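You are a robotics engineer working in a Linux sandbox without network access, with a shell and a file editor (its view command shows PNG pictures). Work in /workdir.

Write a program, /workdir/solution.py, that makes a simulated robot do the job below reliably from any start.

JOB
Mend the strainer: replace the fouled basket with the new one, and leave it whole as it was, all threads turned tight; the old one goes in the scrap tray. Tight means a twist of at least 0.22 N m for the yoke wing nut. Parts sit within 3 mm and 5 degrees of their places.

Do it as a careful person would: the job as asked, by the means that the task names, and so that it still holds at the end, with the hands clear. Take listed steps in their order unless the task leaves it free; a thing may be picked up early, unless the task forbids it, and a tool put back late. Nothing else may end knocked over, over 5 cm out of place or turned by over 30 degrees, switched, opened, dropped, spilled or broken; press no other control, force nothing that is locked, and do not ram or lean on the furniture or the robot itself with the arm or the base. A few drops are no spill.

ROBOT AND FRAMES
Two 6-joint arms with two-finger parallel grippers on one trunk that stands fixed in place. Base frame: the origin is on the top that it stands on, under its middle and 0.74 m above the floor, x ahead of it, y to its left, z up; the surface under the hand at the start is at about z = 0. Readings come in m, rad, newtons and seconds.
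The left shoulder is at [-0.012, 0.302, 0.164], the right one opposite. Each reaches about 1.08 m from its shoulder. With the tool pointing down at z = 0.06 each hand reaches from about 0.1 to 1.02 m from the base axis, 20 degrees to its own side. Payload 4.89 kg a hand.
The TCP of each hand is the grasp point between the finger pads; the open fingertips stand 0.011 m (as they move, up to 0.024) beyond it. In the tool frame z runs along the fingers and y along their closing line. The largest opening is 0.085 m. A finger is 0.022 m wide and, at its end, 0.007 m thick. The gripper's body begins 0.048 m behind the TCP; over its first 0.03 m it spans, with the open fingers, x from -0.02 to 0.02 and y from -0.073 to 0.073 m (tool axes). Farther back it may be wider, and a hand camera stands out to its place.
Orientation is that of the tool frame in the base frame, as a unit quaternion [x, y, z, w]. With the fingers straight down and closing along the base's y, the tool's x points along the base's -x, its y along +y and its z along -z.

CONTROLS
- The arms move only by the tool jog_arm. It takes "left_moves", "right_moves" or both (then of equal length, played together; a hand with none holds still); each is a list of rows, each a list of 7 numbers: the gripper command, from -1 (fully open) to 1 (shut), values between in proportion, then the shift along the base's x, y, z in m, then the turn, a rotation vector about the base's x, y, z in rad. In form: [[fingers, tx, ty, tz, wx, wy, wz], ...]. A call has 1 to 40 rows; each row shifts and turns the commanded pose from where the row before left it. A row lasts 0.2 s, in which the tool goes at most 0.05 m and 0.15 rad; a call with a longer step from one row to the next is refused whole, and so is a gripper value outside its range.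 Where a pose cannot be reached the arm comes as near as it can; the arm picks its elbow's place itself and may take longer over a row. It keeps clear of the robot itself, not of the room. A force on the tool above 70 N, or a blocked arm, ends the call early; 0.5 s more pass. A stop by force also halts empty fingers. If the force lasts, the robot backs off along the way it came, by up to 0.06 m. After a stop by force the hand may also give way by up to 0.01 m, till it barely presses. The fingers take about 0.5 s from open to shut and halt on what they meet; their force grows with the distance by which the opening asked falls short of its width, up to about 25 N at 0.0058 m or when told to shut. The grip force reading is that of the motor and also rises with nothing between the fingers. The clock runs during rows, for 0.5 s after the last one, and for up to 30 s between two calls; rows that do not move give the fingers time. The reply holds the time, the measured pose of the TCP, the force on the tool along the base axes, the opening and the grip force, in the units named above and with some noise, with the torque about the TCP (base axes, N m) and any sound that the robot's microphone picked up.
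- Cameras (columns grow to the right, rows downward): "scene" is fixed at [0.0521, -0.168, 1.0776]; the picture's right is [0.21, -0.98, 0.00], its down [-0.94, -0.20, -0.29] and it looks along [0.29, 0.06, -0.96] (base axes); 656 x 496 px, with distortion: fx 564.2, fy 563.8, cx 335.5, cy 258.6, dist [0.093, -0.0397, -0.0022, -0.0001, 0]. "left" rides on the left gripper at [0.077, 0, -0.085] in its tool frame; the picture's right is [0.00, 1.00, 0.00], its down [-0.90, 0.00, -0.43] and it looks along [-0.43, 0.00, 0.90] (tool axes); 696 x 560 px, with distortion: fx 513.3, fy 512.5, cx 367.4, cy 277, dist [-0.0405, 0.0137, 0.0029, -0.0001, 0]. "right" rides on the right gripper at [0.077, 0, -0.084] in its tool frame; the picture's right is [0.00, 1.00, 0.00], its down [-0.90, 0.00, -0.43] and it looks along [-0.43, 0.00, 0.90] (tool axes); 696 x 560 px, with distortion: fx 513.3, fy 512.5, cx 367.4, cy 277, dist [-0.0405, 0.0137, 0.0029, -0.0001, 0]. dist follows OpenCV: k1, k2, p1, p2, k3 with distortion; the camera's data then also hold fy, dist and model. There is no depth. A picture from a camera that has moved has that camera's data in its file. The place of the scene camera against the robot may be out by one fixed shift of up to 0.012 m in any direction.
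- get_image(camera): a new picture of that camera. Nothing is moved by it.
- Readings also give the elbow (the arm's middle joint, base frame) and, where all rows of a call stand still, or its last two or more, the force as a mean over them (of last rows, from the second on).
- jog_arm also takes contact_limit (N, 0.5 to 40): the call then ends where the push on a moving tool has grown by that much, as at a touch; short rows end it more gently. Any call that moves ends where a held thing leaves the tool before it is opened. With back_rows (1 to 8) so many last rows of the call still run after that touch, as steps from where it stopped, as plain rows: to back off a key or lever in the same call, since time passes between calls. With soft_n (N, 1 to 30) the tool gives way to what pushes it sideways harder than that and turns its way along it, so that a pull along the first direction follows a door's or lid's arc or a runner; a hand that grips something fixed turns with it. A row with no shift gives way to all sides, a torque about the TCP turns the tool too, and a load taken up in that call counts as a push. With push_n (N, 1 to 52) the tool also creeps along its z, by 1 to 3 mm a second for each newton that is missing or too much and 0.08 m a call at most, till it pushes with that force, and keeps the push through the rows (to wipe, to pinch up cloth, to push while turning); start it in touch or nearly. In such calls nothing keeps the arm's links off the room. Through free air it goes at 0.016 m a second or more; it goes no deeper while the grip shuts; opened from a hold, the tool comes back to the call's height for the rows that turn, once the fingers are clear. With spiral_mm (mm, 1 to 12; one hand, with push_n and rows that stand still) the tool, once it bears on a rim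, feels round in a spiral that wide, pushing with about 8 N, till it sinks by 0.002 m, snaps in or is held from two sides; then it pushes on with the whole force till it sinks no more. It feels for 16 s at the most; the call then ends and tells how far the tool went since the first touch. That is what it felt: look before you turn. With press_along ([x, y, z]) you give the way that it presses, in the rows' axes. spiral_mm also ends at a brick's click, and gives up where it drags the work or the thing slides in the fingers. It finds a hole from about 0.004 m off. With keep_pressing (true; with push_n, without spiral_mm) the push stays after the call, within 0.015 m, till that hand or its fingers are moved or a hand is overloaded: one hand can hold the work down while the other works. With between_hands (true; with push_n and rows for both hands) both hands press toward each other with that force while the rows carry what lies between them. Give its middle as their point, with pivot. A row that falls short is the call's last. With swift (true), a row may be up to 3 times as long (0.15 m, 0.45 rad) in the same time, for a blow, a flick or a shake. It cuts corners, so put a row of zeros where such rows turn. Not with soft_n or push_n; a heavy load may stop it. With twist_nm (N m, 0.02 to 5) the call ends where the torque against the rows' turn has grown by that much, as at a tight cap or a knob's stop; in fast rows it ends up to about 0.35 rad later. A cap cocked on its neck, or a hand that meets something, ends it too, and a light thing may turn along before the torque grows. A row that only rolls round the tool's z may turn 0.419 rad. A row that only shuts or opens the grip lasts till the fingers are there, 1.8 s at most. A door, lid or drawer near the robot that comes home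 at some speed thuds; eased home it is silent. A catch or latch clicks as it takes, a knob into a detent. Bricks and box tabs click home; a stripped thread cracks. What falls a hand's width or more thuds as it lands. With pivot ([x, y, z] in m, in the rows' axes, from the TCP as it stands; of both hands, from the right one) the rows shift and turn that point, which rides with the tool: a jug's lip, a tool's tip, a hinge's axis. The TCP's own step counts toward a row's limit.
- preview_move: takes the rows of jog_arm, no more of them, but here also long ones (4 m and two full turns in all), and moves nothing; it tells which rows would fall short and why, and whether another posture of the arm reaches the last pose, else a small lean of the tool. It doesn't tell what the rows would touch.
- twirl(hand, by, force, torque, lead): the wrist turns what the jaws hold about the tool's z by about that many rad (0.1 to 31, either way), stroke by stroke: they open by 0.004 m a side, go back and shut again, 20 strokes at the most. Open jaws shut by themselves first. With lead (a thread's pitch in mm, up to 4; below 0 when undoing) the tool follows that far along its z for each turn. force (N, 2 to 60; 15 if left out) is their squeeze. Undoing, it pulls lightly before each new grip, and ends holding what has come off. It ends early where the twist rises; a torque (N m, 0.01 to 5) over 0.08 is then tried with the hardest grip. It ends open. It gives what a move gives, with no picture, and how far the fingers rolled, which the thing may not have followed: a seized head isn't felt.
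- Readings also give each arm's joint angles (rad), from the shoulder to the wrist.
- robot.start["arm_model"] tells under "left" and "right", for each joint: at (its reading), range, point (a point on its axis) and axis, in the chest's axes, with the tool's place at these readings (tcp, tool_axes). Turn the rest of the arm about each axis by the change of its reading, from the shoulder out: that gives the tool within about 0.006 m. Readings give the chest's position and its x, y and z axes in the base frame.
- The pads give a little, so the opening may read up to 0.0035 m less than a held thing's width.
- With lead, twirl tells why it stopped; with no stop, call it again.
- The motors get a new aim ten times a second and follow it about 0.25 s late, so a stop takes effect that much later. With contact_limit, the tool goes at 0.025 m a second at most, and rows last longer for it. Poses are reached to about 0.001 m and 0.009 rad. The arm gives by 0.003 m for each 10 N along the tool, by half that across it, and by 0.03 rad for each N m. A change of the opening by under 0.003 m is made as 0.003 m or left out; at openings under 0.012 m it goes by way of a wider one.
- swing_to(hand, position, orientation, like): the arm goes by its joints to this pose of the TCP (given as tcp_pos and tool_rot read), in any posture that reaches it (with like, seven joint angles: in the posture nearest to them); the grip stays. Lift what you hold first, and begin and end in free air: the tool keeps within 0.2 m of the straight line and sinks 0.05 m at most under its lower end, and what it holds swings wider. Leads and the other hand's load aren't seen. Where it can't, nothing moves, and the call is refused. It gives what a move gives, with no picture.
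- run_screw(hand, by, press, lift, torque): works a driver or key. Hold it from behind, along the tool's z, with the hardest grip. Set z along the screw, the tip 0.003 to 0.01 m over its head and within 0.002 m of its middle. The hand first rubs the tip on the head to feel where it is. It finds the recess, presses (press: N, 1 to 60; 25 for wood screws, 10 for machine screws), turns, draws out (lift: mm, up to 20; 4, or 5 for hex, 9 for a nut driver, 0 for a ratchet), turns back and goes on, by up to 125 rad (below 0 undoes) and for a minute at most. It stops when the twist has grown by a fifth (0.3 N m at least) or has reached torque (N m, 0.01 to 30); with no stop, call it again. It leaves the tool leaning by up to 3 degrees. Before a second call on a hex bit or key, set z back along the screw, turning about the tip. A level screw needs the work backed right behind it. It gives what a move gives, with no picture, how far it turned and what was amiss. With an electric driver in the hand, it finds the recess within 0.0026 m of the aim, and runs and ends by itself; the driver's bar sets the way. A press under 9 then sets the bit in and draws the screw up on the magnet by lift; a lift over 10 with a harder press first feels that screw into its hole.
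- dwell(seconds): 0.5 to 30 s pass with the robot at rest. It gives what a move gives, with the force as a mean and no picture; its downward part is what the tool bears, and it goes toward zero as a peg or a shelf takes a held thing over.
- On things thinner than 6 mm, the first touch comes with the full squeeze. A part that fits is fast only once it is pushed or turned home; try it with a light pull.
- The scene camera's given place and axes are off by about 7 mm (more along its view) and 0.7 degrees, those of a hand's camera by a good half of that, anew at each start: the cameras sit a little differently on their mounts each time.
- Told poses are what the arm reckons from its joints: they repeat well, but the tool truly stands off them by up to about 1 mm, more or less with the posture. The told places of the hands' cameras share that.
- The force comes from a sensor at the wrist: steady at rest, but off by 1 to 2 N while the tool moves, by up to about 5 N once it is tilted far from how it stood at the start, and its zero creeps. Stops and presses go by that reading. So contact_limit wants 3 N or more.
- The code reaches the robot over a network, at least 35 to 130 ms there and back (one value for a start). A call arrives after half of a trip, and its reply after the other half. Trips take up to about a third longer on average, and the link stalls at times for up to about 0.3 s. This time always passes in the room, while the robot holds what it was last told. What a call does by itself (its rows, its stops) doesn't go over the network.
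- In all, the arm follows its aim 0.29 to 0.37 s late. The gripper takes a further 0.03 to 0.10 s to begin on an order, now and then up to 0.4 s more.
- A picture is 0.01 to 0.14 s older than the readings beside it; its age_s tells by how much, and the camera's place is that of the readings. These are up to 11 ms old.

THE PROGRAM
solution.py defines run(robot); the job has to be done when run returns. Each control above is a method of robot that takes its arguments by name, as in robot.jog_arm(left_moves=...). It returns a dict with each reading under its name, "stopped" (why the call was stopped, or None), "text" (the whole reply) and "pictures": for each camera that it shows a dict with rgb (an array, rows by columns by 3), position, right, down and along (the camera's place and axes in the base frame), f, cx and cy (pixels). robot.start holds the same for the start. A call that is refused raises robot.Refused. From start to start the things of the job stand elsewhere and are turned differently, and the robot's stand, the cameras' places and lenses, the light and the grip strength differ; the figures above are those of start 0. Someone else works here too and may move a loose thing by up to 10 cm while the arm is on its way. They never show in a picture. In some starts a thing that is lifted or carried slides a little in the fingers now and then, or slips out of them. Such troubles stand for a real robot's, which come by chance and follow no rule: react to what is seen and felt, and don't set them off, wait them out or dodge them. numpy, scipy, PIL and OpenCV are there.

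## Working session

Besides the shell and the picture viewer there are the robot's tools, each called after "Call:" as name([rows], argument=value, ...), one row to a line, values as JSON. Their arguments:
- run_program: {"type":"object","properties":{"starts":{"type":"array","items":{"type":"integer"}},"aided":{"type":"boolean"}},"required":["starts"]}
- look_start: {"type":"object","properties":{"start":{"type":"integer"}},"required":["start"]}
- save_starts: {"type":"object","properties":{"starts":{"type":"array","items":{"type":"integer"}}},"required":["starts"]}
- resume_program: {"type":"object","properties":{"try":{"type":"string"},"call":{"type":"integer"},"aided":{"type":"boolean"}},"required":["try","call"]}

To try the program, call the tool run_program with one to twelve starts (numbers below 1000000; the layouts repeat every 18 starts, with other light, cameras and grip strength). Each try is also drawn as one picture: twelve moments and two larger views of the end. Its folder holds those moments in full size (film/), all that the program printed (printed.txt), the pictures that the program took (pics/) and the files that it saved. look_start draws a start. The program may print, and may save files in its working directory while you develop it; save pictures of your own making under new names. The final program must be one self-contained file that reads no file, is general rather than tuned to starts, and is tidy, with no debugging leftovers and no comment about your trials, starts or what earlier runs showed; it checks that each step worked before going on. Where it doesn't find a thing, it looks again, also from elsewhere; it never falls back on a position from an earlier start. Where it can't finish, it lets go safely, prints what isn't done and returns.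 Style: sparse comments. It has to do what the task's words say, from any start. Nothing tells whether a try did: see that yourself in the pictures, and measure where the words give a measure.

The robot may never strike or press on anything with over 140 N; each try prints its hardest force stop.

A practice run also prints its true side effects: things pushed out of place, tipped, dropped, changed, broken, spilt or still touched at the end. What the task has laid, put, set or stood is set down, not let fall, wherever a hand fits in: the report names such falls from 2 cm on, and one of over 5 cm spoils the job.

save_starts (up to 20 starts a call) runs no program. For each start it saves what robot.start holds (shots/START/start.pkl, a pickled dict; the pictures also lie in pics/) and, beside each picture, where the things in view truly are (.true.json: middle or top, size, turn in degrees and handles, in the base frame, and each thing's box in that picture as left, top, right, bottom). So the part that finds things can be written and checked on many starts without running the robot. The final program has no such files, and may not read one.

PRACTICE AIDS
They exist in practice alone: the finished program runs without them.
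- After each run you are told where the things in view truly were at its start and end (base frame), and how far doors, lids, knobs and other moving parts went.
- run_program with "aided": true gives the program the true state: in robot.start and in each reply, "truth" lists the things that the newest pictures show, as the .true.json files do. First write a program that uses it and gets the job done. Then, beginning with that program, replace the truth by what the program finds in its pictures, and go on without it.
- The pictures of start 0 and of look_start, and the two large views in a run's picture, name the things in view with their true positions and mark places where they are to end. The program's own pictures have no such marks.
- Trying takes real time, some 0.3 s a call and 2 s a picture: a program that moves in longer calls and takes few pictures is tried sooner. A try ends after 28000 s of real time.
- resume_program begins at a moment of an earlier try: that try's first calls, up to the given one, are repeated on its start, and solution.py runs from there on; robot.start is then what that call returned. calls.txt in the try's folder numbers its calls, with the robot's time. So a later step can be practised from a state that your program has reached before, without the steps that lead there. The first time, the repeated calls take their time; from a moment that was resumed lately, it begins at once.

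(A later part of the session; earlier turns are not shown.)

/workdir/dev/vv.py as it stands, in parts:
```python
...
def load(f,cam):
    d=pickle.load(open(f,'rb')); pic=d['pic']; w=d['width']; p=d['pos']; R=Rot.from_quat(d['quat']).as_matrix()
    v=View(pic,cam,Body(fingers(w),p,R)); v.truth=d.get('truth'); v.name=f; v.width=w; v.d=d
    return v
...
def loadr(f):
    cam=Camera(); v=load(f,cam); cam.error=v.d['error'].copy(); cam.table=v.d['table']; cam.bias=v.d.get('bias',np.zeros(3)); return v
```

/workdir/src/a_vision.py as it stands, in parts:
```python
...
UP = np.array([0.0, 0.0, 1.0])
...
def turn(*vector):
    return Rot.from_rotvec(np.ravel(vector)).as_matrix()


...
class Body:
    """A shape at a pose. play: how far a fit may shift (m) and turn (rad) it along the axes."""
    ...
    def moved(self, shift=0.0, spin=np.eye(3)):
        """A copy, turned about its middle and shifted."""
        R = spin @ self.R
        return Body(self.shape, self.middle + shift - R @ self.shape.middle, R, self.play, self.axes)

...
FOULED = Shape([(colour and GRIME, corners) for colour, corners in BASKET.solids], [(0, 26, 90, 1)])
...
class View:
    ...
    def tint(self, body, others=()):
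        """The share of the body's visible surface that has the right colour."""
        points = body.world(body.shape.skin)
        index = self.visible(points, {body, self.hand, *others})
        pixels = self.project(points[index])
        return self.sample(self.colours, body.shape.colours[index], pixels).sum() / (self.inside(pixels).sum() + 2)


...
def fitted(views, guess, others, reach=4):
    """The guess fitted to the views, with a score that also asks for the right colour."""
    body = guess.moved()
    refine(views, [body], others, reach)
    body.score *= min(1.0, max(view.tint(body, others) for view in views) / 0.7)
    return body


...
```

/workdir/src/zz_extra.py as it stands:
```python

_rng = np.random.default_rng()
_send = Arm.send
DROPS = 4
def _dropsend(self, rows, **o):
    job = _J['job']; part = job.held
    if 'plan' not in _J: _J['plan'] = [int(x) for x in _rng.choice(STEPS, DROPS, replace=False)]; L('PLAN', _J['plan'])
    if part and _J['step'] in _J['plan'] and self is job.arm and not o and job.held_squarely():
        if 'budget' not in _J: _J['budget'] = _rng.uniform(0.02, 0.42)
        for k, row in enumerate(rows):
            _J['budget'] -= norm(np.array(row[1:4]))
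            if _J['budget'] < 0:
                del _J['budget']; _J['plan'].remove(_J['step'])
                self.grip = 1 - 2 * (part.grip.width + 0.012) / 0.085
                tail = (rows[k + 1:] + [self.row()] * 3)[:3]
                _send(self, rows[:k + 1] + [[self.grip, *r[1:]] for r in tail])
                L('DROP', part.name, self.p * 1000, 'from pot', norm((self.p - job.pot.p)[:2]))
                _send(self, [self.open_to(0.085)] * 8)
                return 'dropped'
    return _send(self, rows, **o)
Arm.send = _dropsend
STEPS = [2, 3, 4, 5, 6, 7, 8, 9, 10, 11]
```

View /workdir/pics/a.png

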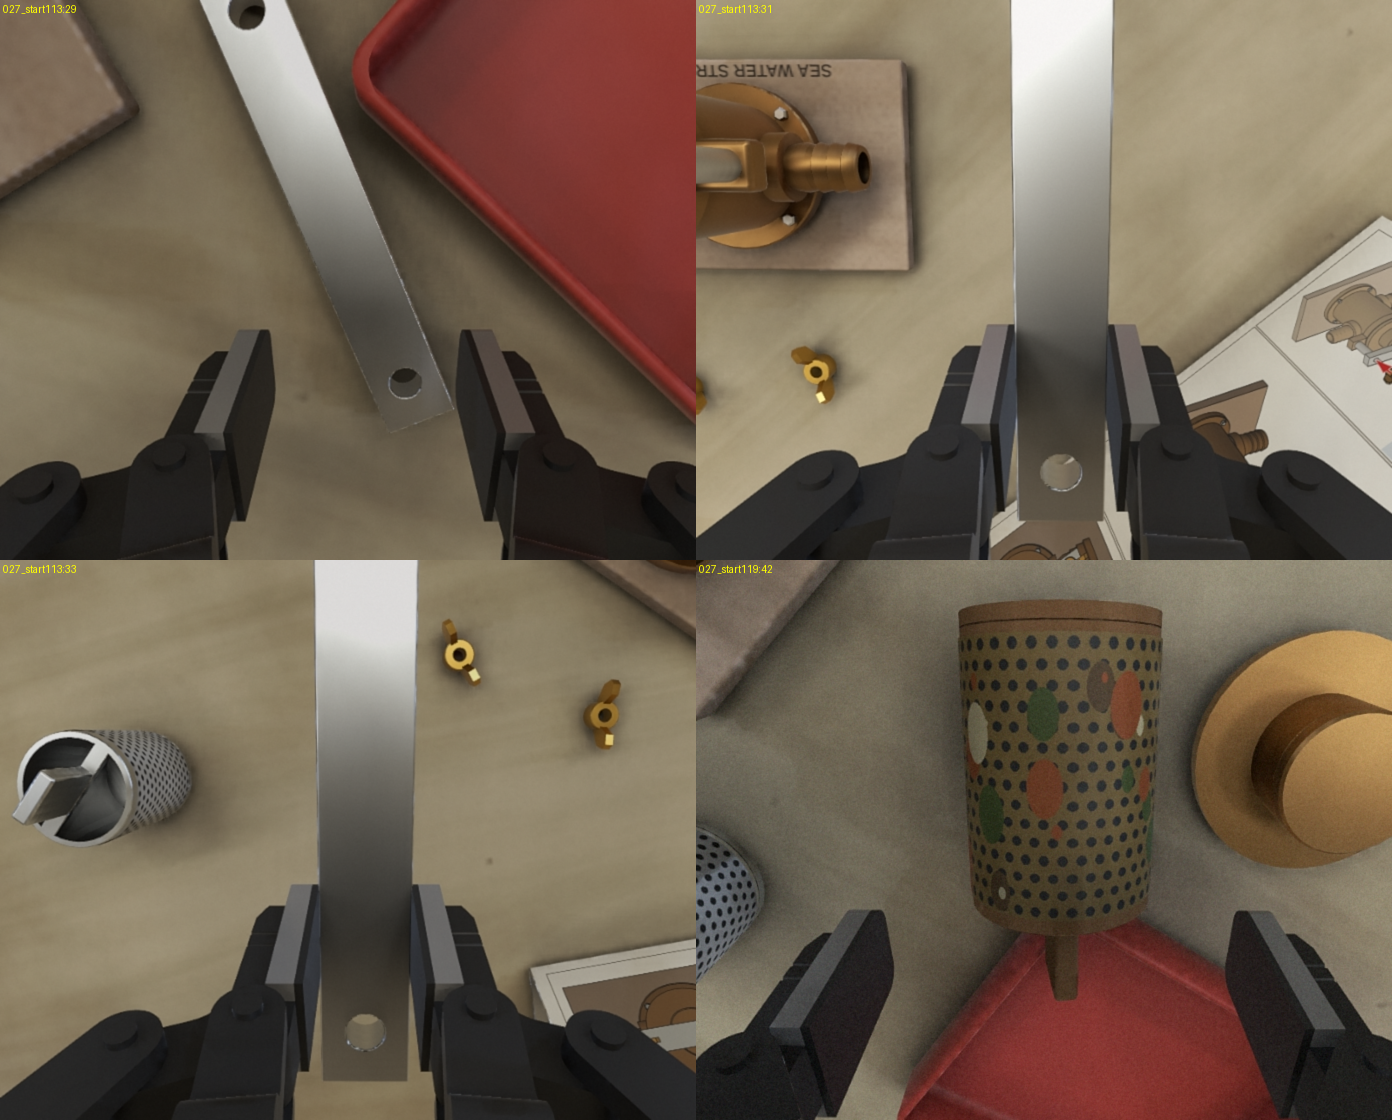

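```bash
cd /workdir/runs; grep "new basket" 027_start118/log.txt | grep "see\|SETTLE\|grasp" | cut -c1-150 | head -4; grep -A9 "  camera" 027_start118/log.txt | cut -c1-150 | head -8; grep "arm leant\|arm was blocked" 027_start118/log.txt | cut -c1-40,150-600; grep "arm was blocked" 027_start115/log.txt | head -1 | cut -c100-600; grep "tray" 027_start115/log.txt | cut -c1-140; cd ../dev; cat > /tmp/t.py <<'E'
from vv import *
for n in (42,51,60):
    v=loadr(f'/workdir/runs/027_start119/v{n:03d}.pkl'); t=[t for t in v.truth if 'fouled' in t['name']][0]
    best=None
    for tilt in (81,86.8):
      for roll in range(0,180,20):
        R=turn(0,0,np.radians(122))@Rot.from_euler('XZ',(tilt,roll),degrees=True).as_matrix()
        b=Body(FOULED,np.zeros(3),R,(0.004,0.004,0,0,0,0.1)); b=b.moved(np.array(t['centre'])-b.middle+UP*(0.0017 if tilt>82 else 0))
        f=fitted([v],b,[])
        if best is None or f.outline>best[0]: best=(round(f.outline,2),round(f.score,2),round(v.tint(f),2),tilt,roll,(f.p-b.p)*1000)
      print(n,best,np.median(v.rgb)); best=None
E
PYTHONPATH=. OMP_NUM_THREADS=1 python3 /tmp/t.py
```

```text
[ 614.4 c238]   see new basket True [ 169.8 -365.4    0. ] y-54.2 t0.0 s0.57/1377  | err [ 0.8 -0.4 -0.7] a1 tilt0
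[ 620.9 c257]   see new basket True [ 170.3 -365.1    0. ] y-54.2 t0.0 s0.53/1871  | err [ 1.3 -0.1 -0.7] a1 tilt0
[ 628.0 c260]   see new basket True [ 169.8 -364.6    0. ] y-54.5 t0.0 s0.41/2669  | err [ 0.8  0.4 -0.7] a0 tilt0
[ 651.5 c274]   see new basket True [ 294.2 -535.9    0. ] y-84.5 t0.0 s0.51/1870  | err [ 1.2  0.1 -0.6] a1 tilt0
[  50.9 c18]   camera [ 0.   3.4 -6.5  4.4  6.6 -5.4] [0.6 0.5 0. ] 
      [ 217.7 -215.6  171. ] y-63.0 t0.0 s0.57/2312 | err [-0.3 -0.6 -0.5] a0 tilt0 
      [ 164.8 -112.2  171. ] y-62.9 t0.0 s0.61/1892 | err [-0.2 -0.2 -0.5] a0 tilt0 
      [ 191.3 -164.   159. ] y-62.9 t0.0 s0.66/4272 | err [ 0.3  0.  -0.1] a0 tilt0 
      [ 191.2 -163.9  119. ] y-63.0 t0.0 s0.58/4530 | err [ 0.2  0.1 -0. ] a0 tilt0 
      [ 190.9 -353.2    0. ] y-59.5 t0.0 s0.55/1086 | err [-2.1 -2.2 -0.7] a-1 tilt0
[  50.9 c18]   clutter [(array([ 345., -380.,    0.]), array([710.,  40., 280.]))]
[  50.9 c18] == step 2 remove wing nut
   136 t365.6 n15 g-0.1 d[ -35.3  -41.7 ight upper arm leant on something, up to 16 N']
   147 t385.4 n40 g1.0 d[-18.8 389.8 224er arm leant on something, up to 4 N']
   204 t554.0 n17 g1.0 d[ 233.4 -342.3  w 16 (right hand): the arm was blocked (upper arm on something outside); the  ['the right upper arm leant on something, up to 100 N', 'hardest press of base, trunk or arm so far: 52 N', 'stops so far: 1']
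   205 t558.1 n10 g1.0 d[-0.4  1.3 40. ]['the right upper arm leant on something, up to 58 N', 'hardest press of base, trunk or arm so far: 52 N', 'stops so far: 1']
   207 t561.3 n12 g1.0 d[  9.9 -14.5 -3811 (right hand): the arm was blocked (upper arm on something outside); the  ['the right upper arm leant on something, up to 30 N', 'hardest press of base, trunk or arm so far: 52 N', 'stops so far: 2']
   209 t564.4 n8 g1.0 d[ 1.5 -2.3 -1.6] r arm leant on something, up to 12 N', 'hardest press of base, trunk or arm so far: 52 N', 'stops so far: 2']
   211 t566.4 n5 g1.0 d[   0.4   -0.  -1pper arm leant on something, up to 7 N', 'hardest press of base, trunk or arm so far: 52 N', 'stops so far: 2']
  -1.8] M0.04 w40.8 j -0.85 -0.01 stopped in row 5 (right hand): the arm was blocked; the commanded pose is now the measured ['the right wrist leant on something, up to 41 N', 'stops so far: 1']
[ 441.7 c168]   tray True [239.8 118.   -1.6] y72.3 t0.0 s0.83/603  | err [-0.2 -1.  -1.6] a0 tilt0
[1401.9 c631]   tray True [261.2 144.   -1.5] y77.6 t0.0 s0.38/787  | err [ 5.2 30.  -1.5] a-0 tilt0Traceback (most recent call last):
  File "/tmp/t.py", line 1, in <module>
    from vv import *
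  File "/workdir/dev/vv.py", line 3, in <module>
    from a_vision import *
  File "/workdir/src/a_vision.py", line 9, in <module>
    import cv2
ModuleNotFoundError: No module named 'cv2'
```

```bash
cd /workdir/runs; grep "^   1[34][0-9] t" 027_start118/log.txt | sed 's/F\[[^]]*\]//; s/\[(.contact_limit[^]]*\]//' | cut -c1-200; grep -l "leant on" 02[257]_*/log.txt; cd ../dev; cp /tmp/t.py t27.py; OMP_NUM_THREADS=1 python3 t27.py; python3 -c "
import pickle
m=pickle.load(open('/workdir/shots/0/start.pkl','rb'))['arm_model']['right']
for k,v in m.items(): print(k,v)"
```

```text
   131 t347.3 n18 g-1.0 d[-0.1  0.   0. ] w[   0.    -0.  -120.3]  -> p[ 280.5 -319.7  249.7]  M-0.01 w85.2 j -0.16 2.09  
   133 t361.0 n21 g-1.0 d[33.2 -0.   1.2] w[ 28.2  25.5 124.9]  -> p[ 313.5 -319.4  250.8]  M-0.03 w85.2 j -0.09 -0.08  
   136 t365.6 n15 g-0.1 d[ -35.3  -41.7 -187.6] w[  1.6   3.  -38.2]  -> p[ 278.4 -361.    63.2]  M-0.02 w45.2 j -0.49 0.16  ['the right upper arm leant on something, up to 16 N']
   138 t367.0 n2 g-0.1 d[0.3 0.  0.1] w[ 0.  -0.   0.2]  -> p[ 278.5 -361.    63.2]  M-0.01 w45.2 j -0.48 0.16  
   139 t369.8 n10 g-0.1 d[-14.8  11.6 -34.4] w[ 0.  -0.   0.1]  -> p[ 264.  -348.7   29.9]  M-0.01 w45.2 j -0.47 0.17  
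   141 t371.2 n2 g-0.1 d[ 0.3 -0.1  0. ] w[ 0.  -0.  -0.1]  -> p[ 264.  -348.7   29.9]  M-0.03 w45.2 j -0.47 0.17  
   142 t373.1 n1 g1.0 d[0. 0. 0.] w[0. 0. 0.]  -> p[ 264.3 -349.3   30.7]  M0.03 w22.0 j -0.47 0.17  
   143 t374.6 n3 g1.0 d[0.  0.  9.3] w[0. 0. 0.]  -> p[ 264.  -349.3   39. ]  M-0.07 w22.0 j -0.47 0.17  
   144 t375.8 n2 g1.0 d[ 14.  -11.   32.6] w[0. 0. 0.]  -> p[ 278.2 -360.4   71.4]  M-0.07 w22.0 j -0.48 0.16  
   147 t385.4 n40 g1.0 d[-18.8 389.8 224.6] w[ 19.9 -74.1 147.6]  -> p[259.3  29.8 296.5]  M0.02 w22.0 j 0.83 -1.30  ['the right upper arm leant on something, up to 4 N']
   148 t389.8 n18 g1.0 d[-17.3 263.7 -55. ] w[-25.6 -36.8  70.3]  -> p[241.7 293.7 241.2]  M0.00 w22.0 j 1.26 -2.33  
022_start75/log.txt
025_start93/log.txt
027_start115/log.txt
027_start118/log.txt
42 (np.float64(0.34), np.float64(0.17), np.float64(0.35), 81, 80, array([-0.0722, -0.0362,  0.    ])) 81.0
42 (np.float64(0.33), np.float64(0.19), np.float64(0.39), 86.8, 80, array([1.6463, 0.7117, 0.    ])) 81.0
51 (np.float64(0.29), np.float64(0.15), np.float64(0.37), 81, 0, array([-1.6009, -0.9148,  0.    ])) 88.0
51 (np.float64(0.32), np.float64(0.18), np.float64(0.39), 86.8, 80, array([ 0.5566, -0.1765,  0.    ])) 88.0
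60 (np.float64(0.4), np.float64(0.33), np.float64(0.57), 81, 80, array([-1.821 , -1.0903,  0.    ])) 86.0
60 (np.float64(0.26), np.float64(0.19), np.float64(0.53), 86.8, 80, array([-0.2271, -0.8354,  0.    ])) 86.0
at [-0.36966, -0.24365, 0.0, 1.62961, 1.38666, 1.57097, -0.36966]
range [[-2.96706, 2.96706], [-1.65806, 1.95477], [0.0, 0.0], [0.03491, 2.86234], [-1.15192, 4.76475], [-2.96706, 2.96706], [-3.05433, 3.05433]]
point [[0.06, -0.42, 0.0], [0.1099, -0.2913, 0.0], [0.1099, -0.2913, 0.0], [-0.0331, -0.3764, 0.4125], [0.3262, -0.5157, 0.4846], [0.3721, -0.3972, 0.4846], [0.4654, -0.4334, 0.3846]]
axis [[0.0, 0.0, 1.0], [0.3614, 0.9324, 0.0], [0.0, 0.0, 0.0], [0.3614, 0.9324, 0.0], [-0.3614, -0.9324, 0.0], [-0.9324, 0.3614, -0.0008], [0.0007, -0.0005, -1.0]]
slides [False, False, False, False, False, False, False]
tcp [0.4655, -0.4335, 0.2426]
tool_axes [[-1.0, 0.0001, -0.0007], [0.0001, 1.0, -0.0005], [0.0007, -0.0005, -1.0]]
```

```bash
cd /workdir/runs; grep "leant on" 022_start75/log.txt 025_start93/log.txt 027_start115/log.txt | sed 's/F\[[^]]*\]//; s/\[(.contact_limit[^]]*\]//; s/stopped in.*; the//' | cut -c1-220; for s in 109 110 111 114 115 116 118; do echo $s $(grep -o "least [-0-9.]*" 027_start$s/log.txt | cut -d' ' -f2 | uniq | tr '\n' ' ') minswing $(awk '/== step 7/{exit} 1' 027_start$s/log.txt | grep -o " j [-0-9.]*" | cut -c4- | sort -n | head -1); done; awk '/== step 7/{f=1} f' 027_start110/log.txt | grep -A12 -m1 "  grasp" | grep " t[0-9.]* n\|grasp" | cut -c1-160 | head -5
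```

```text
022_start75/log.txt:   209 t401.3 n35 g-1.0 d[111.4 -55.2  95.6] w[  27.2   71.2 -165. ]  -> p[401.8 204.9 251.1]  M0.04 w84.9 j 0.79 0.58  co ['the right forearm leant on something, up to 40 N', 'stops so far: 1']
022_start75/log.txt:   211 t403.1 n3 g-1.0 d[11.5 -4.9 -0.1] w[-3.6  3.1 -8.8]  -> p[400.6 204.8 251.6]  M0.01 w84.9 j 0.79 0.59  com ['the right forearm leant on something, up to 53 N', 'hardest press of base, trunk or 
022_start75/log.txt:   212 t404.1 n1 g-1.0 d[0. 0. 0.] w[0. 0. 0.]  -> p[400.5 204.9 251.6]  M0.00 w84.9 j 0.79 0.59  ['the right forearm leant on something, up to 5 N', 'hardest press of base, trunk or arm so far: 45 N'
022_start75/log.txt:   213 t405.1 n3 g-1.0 d[12.7 -4.8 -0.6] w[-3.4  2.7 -8.6]  -> p[398.8 204.6 251.8]  M0.03 w84.9 j 0.79 0.61  com ['the right forearm leant on something, up to 60 N', 'hardest press of base, trunk or 
022_start75/log.txt:   214 t406.0 n1 g-1.0 d[0. 0. 0.] w[0. 0. 0.]  -> p[398.8 204.6 251.7]  M0.04 w84.9 j 0.79 0.61  ['the right forearm leant on something, up to 5 N', 'hardest press of base, trunk or arm so far: 58 N'
022_start75/log.txt:   215 t407.0 n3 g-1.0 d[14.5 -4.6 -0.8] w[-2.8  2.4 -7.5]  -> p[397.5 204.7 252.1]  M0.07 w84.9 j 0.79 0.62  com ['the right forearm leant on something, up to 65 N', 'hardest press of base, trunk or 
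022_start75/log.txt:   216 t407.9 n1 g-1.0 d[0. 0. 0.] w[0. 0. 0.]  -> p[397.4 204.7 252. ]  M0.06 w84.9 j 0.79 0.62  ['the right forearm leant on something, up to 5 N', 'hardest press of base, trunk or arm so far: 60 N'
022_start75/log.txt:   217 t408.9 n2 g-1.0 d[15.8 -4.7 -1.1] w[-2.5  2.1 -7. ]  -> p[396.3 205.5 252.2]  M0.06 w84.9 j 0.79 0.64  com ['the right forearm leant on something, up to 55 N', 'hardest press of base, trunk or 
022_start75/log.txt:   218 t409.8 n1 g-1.0 d[0. 0. 0.] w[0. 0. 0.]  -> p[396.4 205.5 252.2]  M0.07 w84.9 j 0.79 0.64  ['the right forearm leant on something, up to 7 N', 'hardest press of base, trunk or arm so far: 60 N'
022_start75/log.txt:   219 t410.8 n2 g-1.0 d[17.  -5.5 -1.2] w[-2.1  1.8 -5.6]  -> p[395.3 205.6 252.3]  M0.02 w84.9 j 0.79 0.65  com ['the right forearm leant on something, up to 56 N', 'hardest press of base, trunk or 
022_start75/log.txt:   220 t411.7 n1 g-1.0 d[0. 0. 0.] w[0. 0. 0.]  -> p[395.3 205.5 252.2]  M0.03 w84.9 j 0.79 0.65  ['the right forearm leant on something, up to 7 N', 'hardest press of base, trunk or arm so far: 60 N'
022_start75/log.txt:   221 t413.0 n3 g-1.0 d[ 0.   0.  77.7] w[0. 0. 0.]  -> p[395.5 205.4 329.5]  M0.04 w84.9 j 0.79 0.65  ['the right forearm leant on something, up to 35 N', 'hardest press of base, trunk or arm so far
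025_start93/log.txt:   11 t33.4 n20 g-1.0 d[-176.8  379.1  -30.9] w[-23.6 -25.5 -85.2]  -> p[ 170.1 -135.9  310.1]  M0.01 w85.3 j 0.74 2.30  ['the right upper arm leant on something, up to 9 N']
027_start115/log.txt:   409 t967.5 n5 g1.0 d[   0.     0.  -158.2] w[0.  0.  0.1]  -> p[ 313.6 -524.2  122.5]  M0.04 w40.8 j -0.85 -0.01  commanded pose is now the measured ['the right wrist leant on something, up to 41 
027_start115/log.txt:   410 t970.3 n11 g1.0 d[ 26.5 -27.6  11.8] w[0. 0. 0.]  -> p[ 339.4 -551.8  135. ]  M0.00 w40.8 j -0.85 -0.01  ['the right wrist leant on something, up to 6 N', 'stops so far: 1']
027_start115/log.txt:   414 t975.7 n20 g1.0 d[-32.1  24.7  99.9] w[  0.   -0.2 -30.1]  -> p[ 307.8 -526.8  234. ]  M-0.30 w40.8 j -1.13 0.07  ['the right wrist leant on something, up to 4 N', 'stops so far: 1']
109 -0.9 -0.91 -3.14 minswing -0.70
110 -0.36 -0.35 -0.48 -0.35 minswing -0.30
111 -0.05 -0.12 -0.13 -0.12 -0.13 -0.12 -0.13 -0.12 minswing -0.03
114 -0.91 -0.21 -0.91 -0.9 -3.14 minswing -0.70
115 -0.93 -0.9 -3.14 minswing -0.70
116 0.02 0.03 0.02 -0.0 -0.01 -0.0 0.02 0.01 minswing 0.01
118 -0.63 -0.56 -3.14 minswing -0.59
[ 592.5 c301]   grasp (3, (0, 0, 0.07), 0.008, 0.057, 0.08) [ 192.9 -468.4   76. ] z [-8.4 -2.1 -5. ] x [-4.8 -1.2  8.7] least -0.48
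   302 t597.8 n16 g-0.9 d[ -37.5   10.2 -125.1] w[-4.4 34.6 13.2]  -> p[ 276.9 -447.7  125.4] F[-1.9 -2.5  0.7] M-0.23 w80.3 j -0.27 -0.27  
   304 t599.0 n2 g-0.9 d[-0.3  3.   0.2] w[0.  0.  1.9]  -> p[ 276.7 -444.2  125.4] F[-1.8 -2.3  0.1] M-0.22 w80.3 j -0.25 -0.28  
   305 t604.7 n25 g-0.9 d[-83.4 -23.8 -49.6] w[0.  0.  0.1] [('contact_limit', 5)] -> p[ 194.1 -469.1   75.3] F[-1.5 -2.   0.1] M-0.19 w80.3 j -0.39 -0.37  
   307 t610.2 n2 g-0.9 d[-0.7  0.1  0. ] w[-0.   0.  -0.5]  -> p[ 194.1 -469.    75.3] F[-1.4 -2.1  0. ] M-0.20 w80.3 j -0.39 -0.37  
```

```bash
cd /workdir && ls src dev runs | head -150 && wc -l src/*.py && cat build.py
```

```text
dev:
D.pkl
base.py
c_job_old1.py
cal.pkl
core.py
crop.py
dims.py
drop_harness.py
fd.py
lay.py
layouts.pkl
mont.py
o0
o1
pk.py
sub.py
t1.py
t10.py
t11.py
t12.py
t13.py
t14.py
t15.py
t16.py
t17.py
t18.py
t19.py
t2.py
t20.py
t21.py
t22.py
t23.py
t24.py
t25.py
t26.py
t27.py
t3.py
t4.py
t5.py
t7.py
t8.py
t9.py
v2
v3
vd.py
vv.py

runs:
002_start0
003_start0
004_start0
005_start0
006_start0
007_start0
008_start0
009_start0
010_start0
011_start10
011_start2
011_start3
012_start19
012_start22
012_start23
012_start24
012_start25
012_start26
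012_start27
013_start29
013_start30
013_start31
013_start32
013_start33
013_start34
013_start35
014_start34
015_start34
016_start34
017_start22
017_start34
018_start22
019_start2
019_start3
019_start30
020_start38
020_start39
020_start44
020_start48
021_start54
021_start56
021_start57
021_start59
021_start60
021_start61
021_start62
021_start64
021_start65
021_start66
021_start69
021_start71
022_start72
022_start73
022_start74
022_start75
022_start76
022_start77
022_start78
022_start79
022_start80
022_start82
022_start84
022_start89
023_start74
024_start74
025_start101
025_start105
025_start90
025_start91
025_start92
025_start93
025_start94
025_start95
025_start96
025_start97
025_start98
025_start99
026_start93
027_start108
027_start109
027_start110
027_start111
027_start112
027_start113
027_start114
027_start115
027_start116
027_start117
027_start118
027_start119

src:
a_vision.py
b_arm.py
c_job.py
z_dev.py
zz_extra.py
  444 src/a_vision.py
  190 src/b_arm.py
  794 src/c_job.py
   96 src/z_dev.py
   22 src/zz_extra.py
 1546 total
import sys, base64, zlib, pickle
# build.py final | build.py dev [LAST] [statefile]
src = ''.join(open(f'/workdir/src/{n}.py').read() for n in ('a_vision', 'b_arm', 'c_job'))
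if sys.argv[1] == 'dev':
    last = int(sys.argv[2]) if len(sys.argv) > 2 else 99
    first, state = 0, ''
    if len(sys.argv) > 3:
        raw = open(sys.argv[3], 'rb').read(); first = int(sys.argv[3][-5:-3]); state = base64.b64encode(zlib.compress(raw)).decode()
        print('resume at call', pickle.loads(raw)['calls'])
    src += open('/workdir/src/z_dev.py').read() + f'\nFIRST, LAST, STATE = {first}, {last}, {state!r}\n'
    import os
    if os.path.exists('/workdir/src/zz_extra.py'): src += open('/workdir/src/zz_extra.py').read()
open('/workdir/solution.py', 'w').write(src)
compile(src, 'solution.py', 'exec')
```

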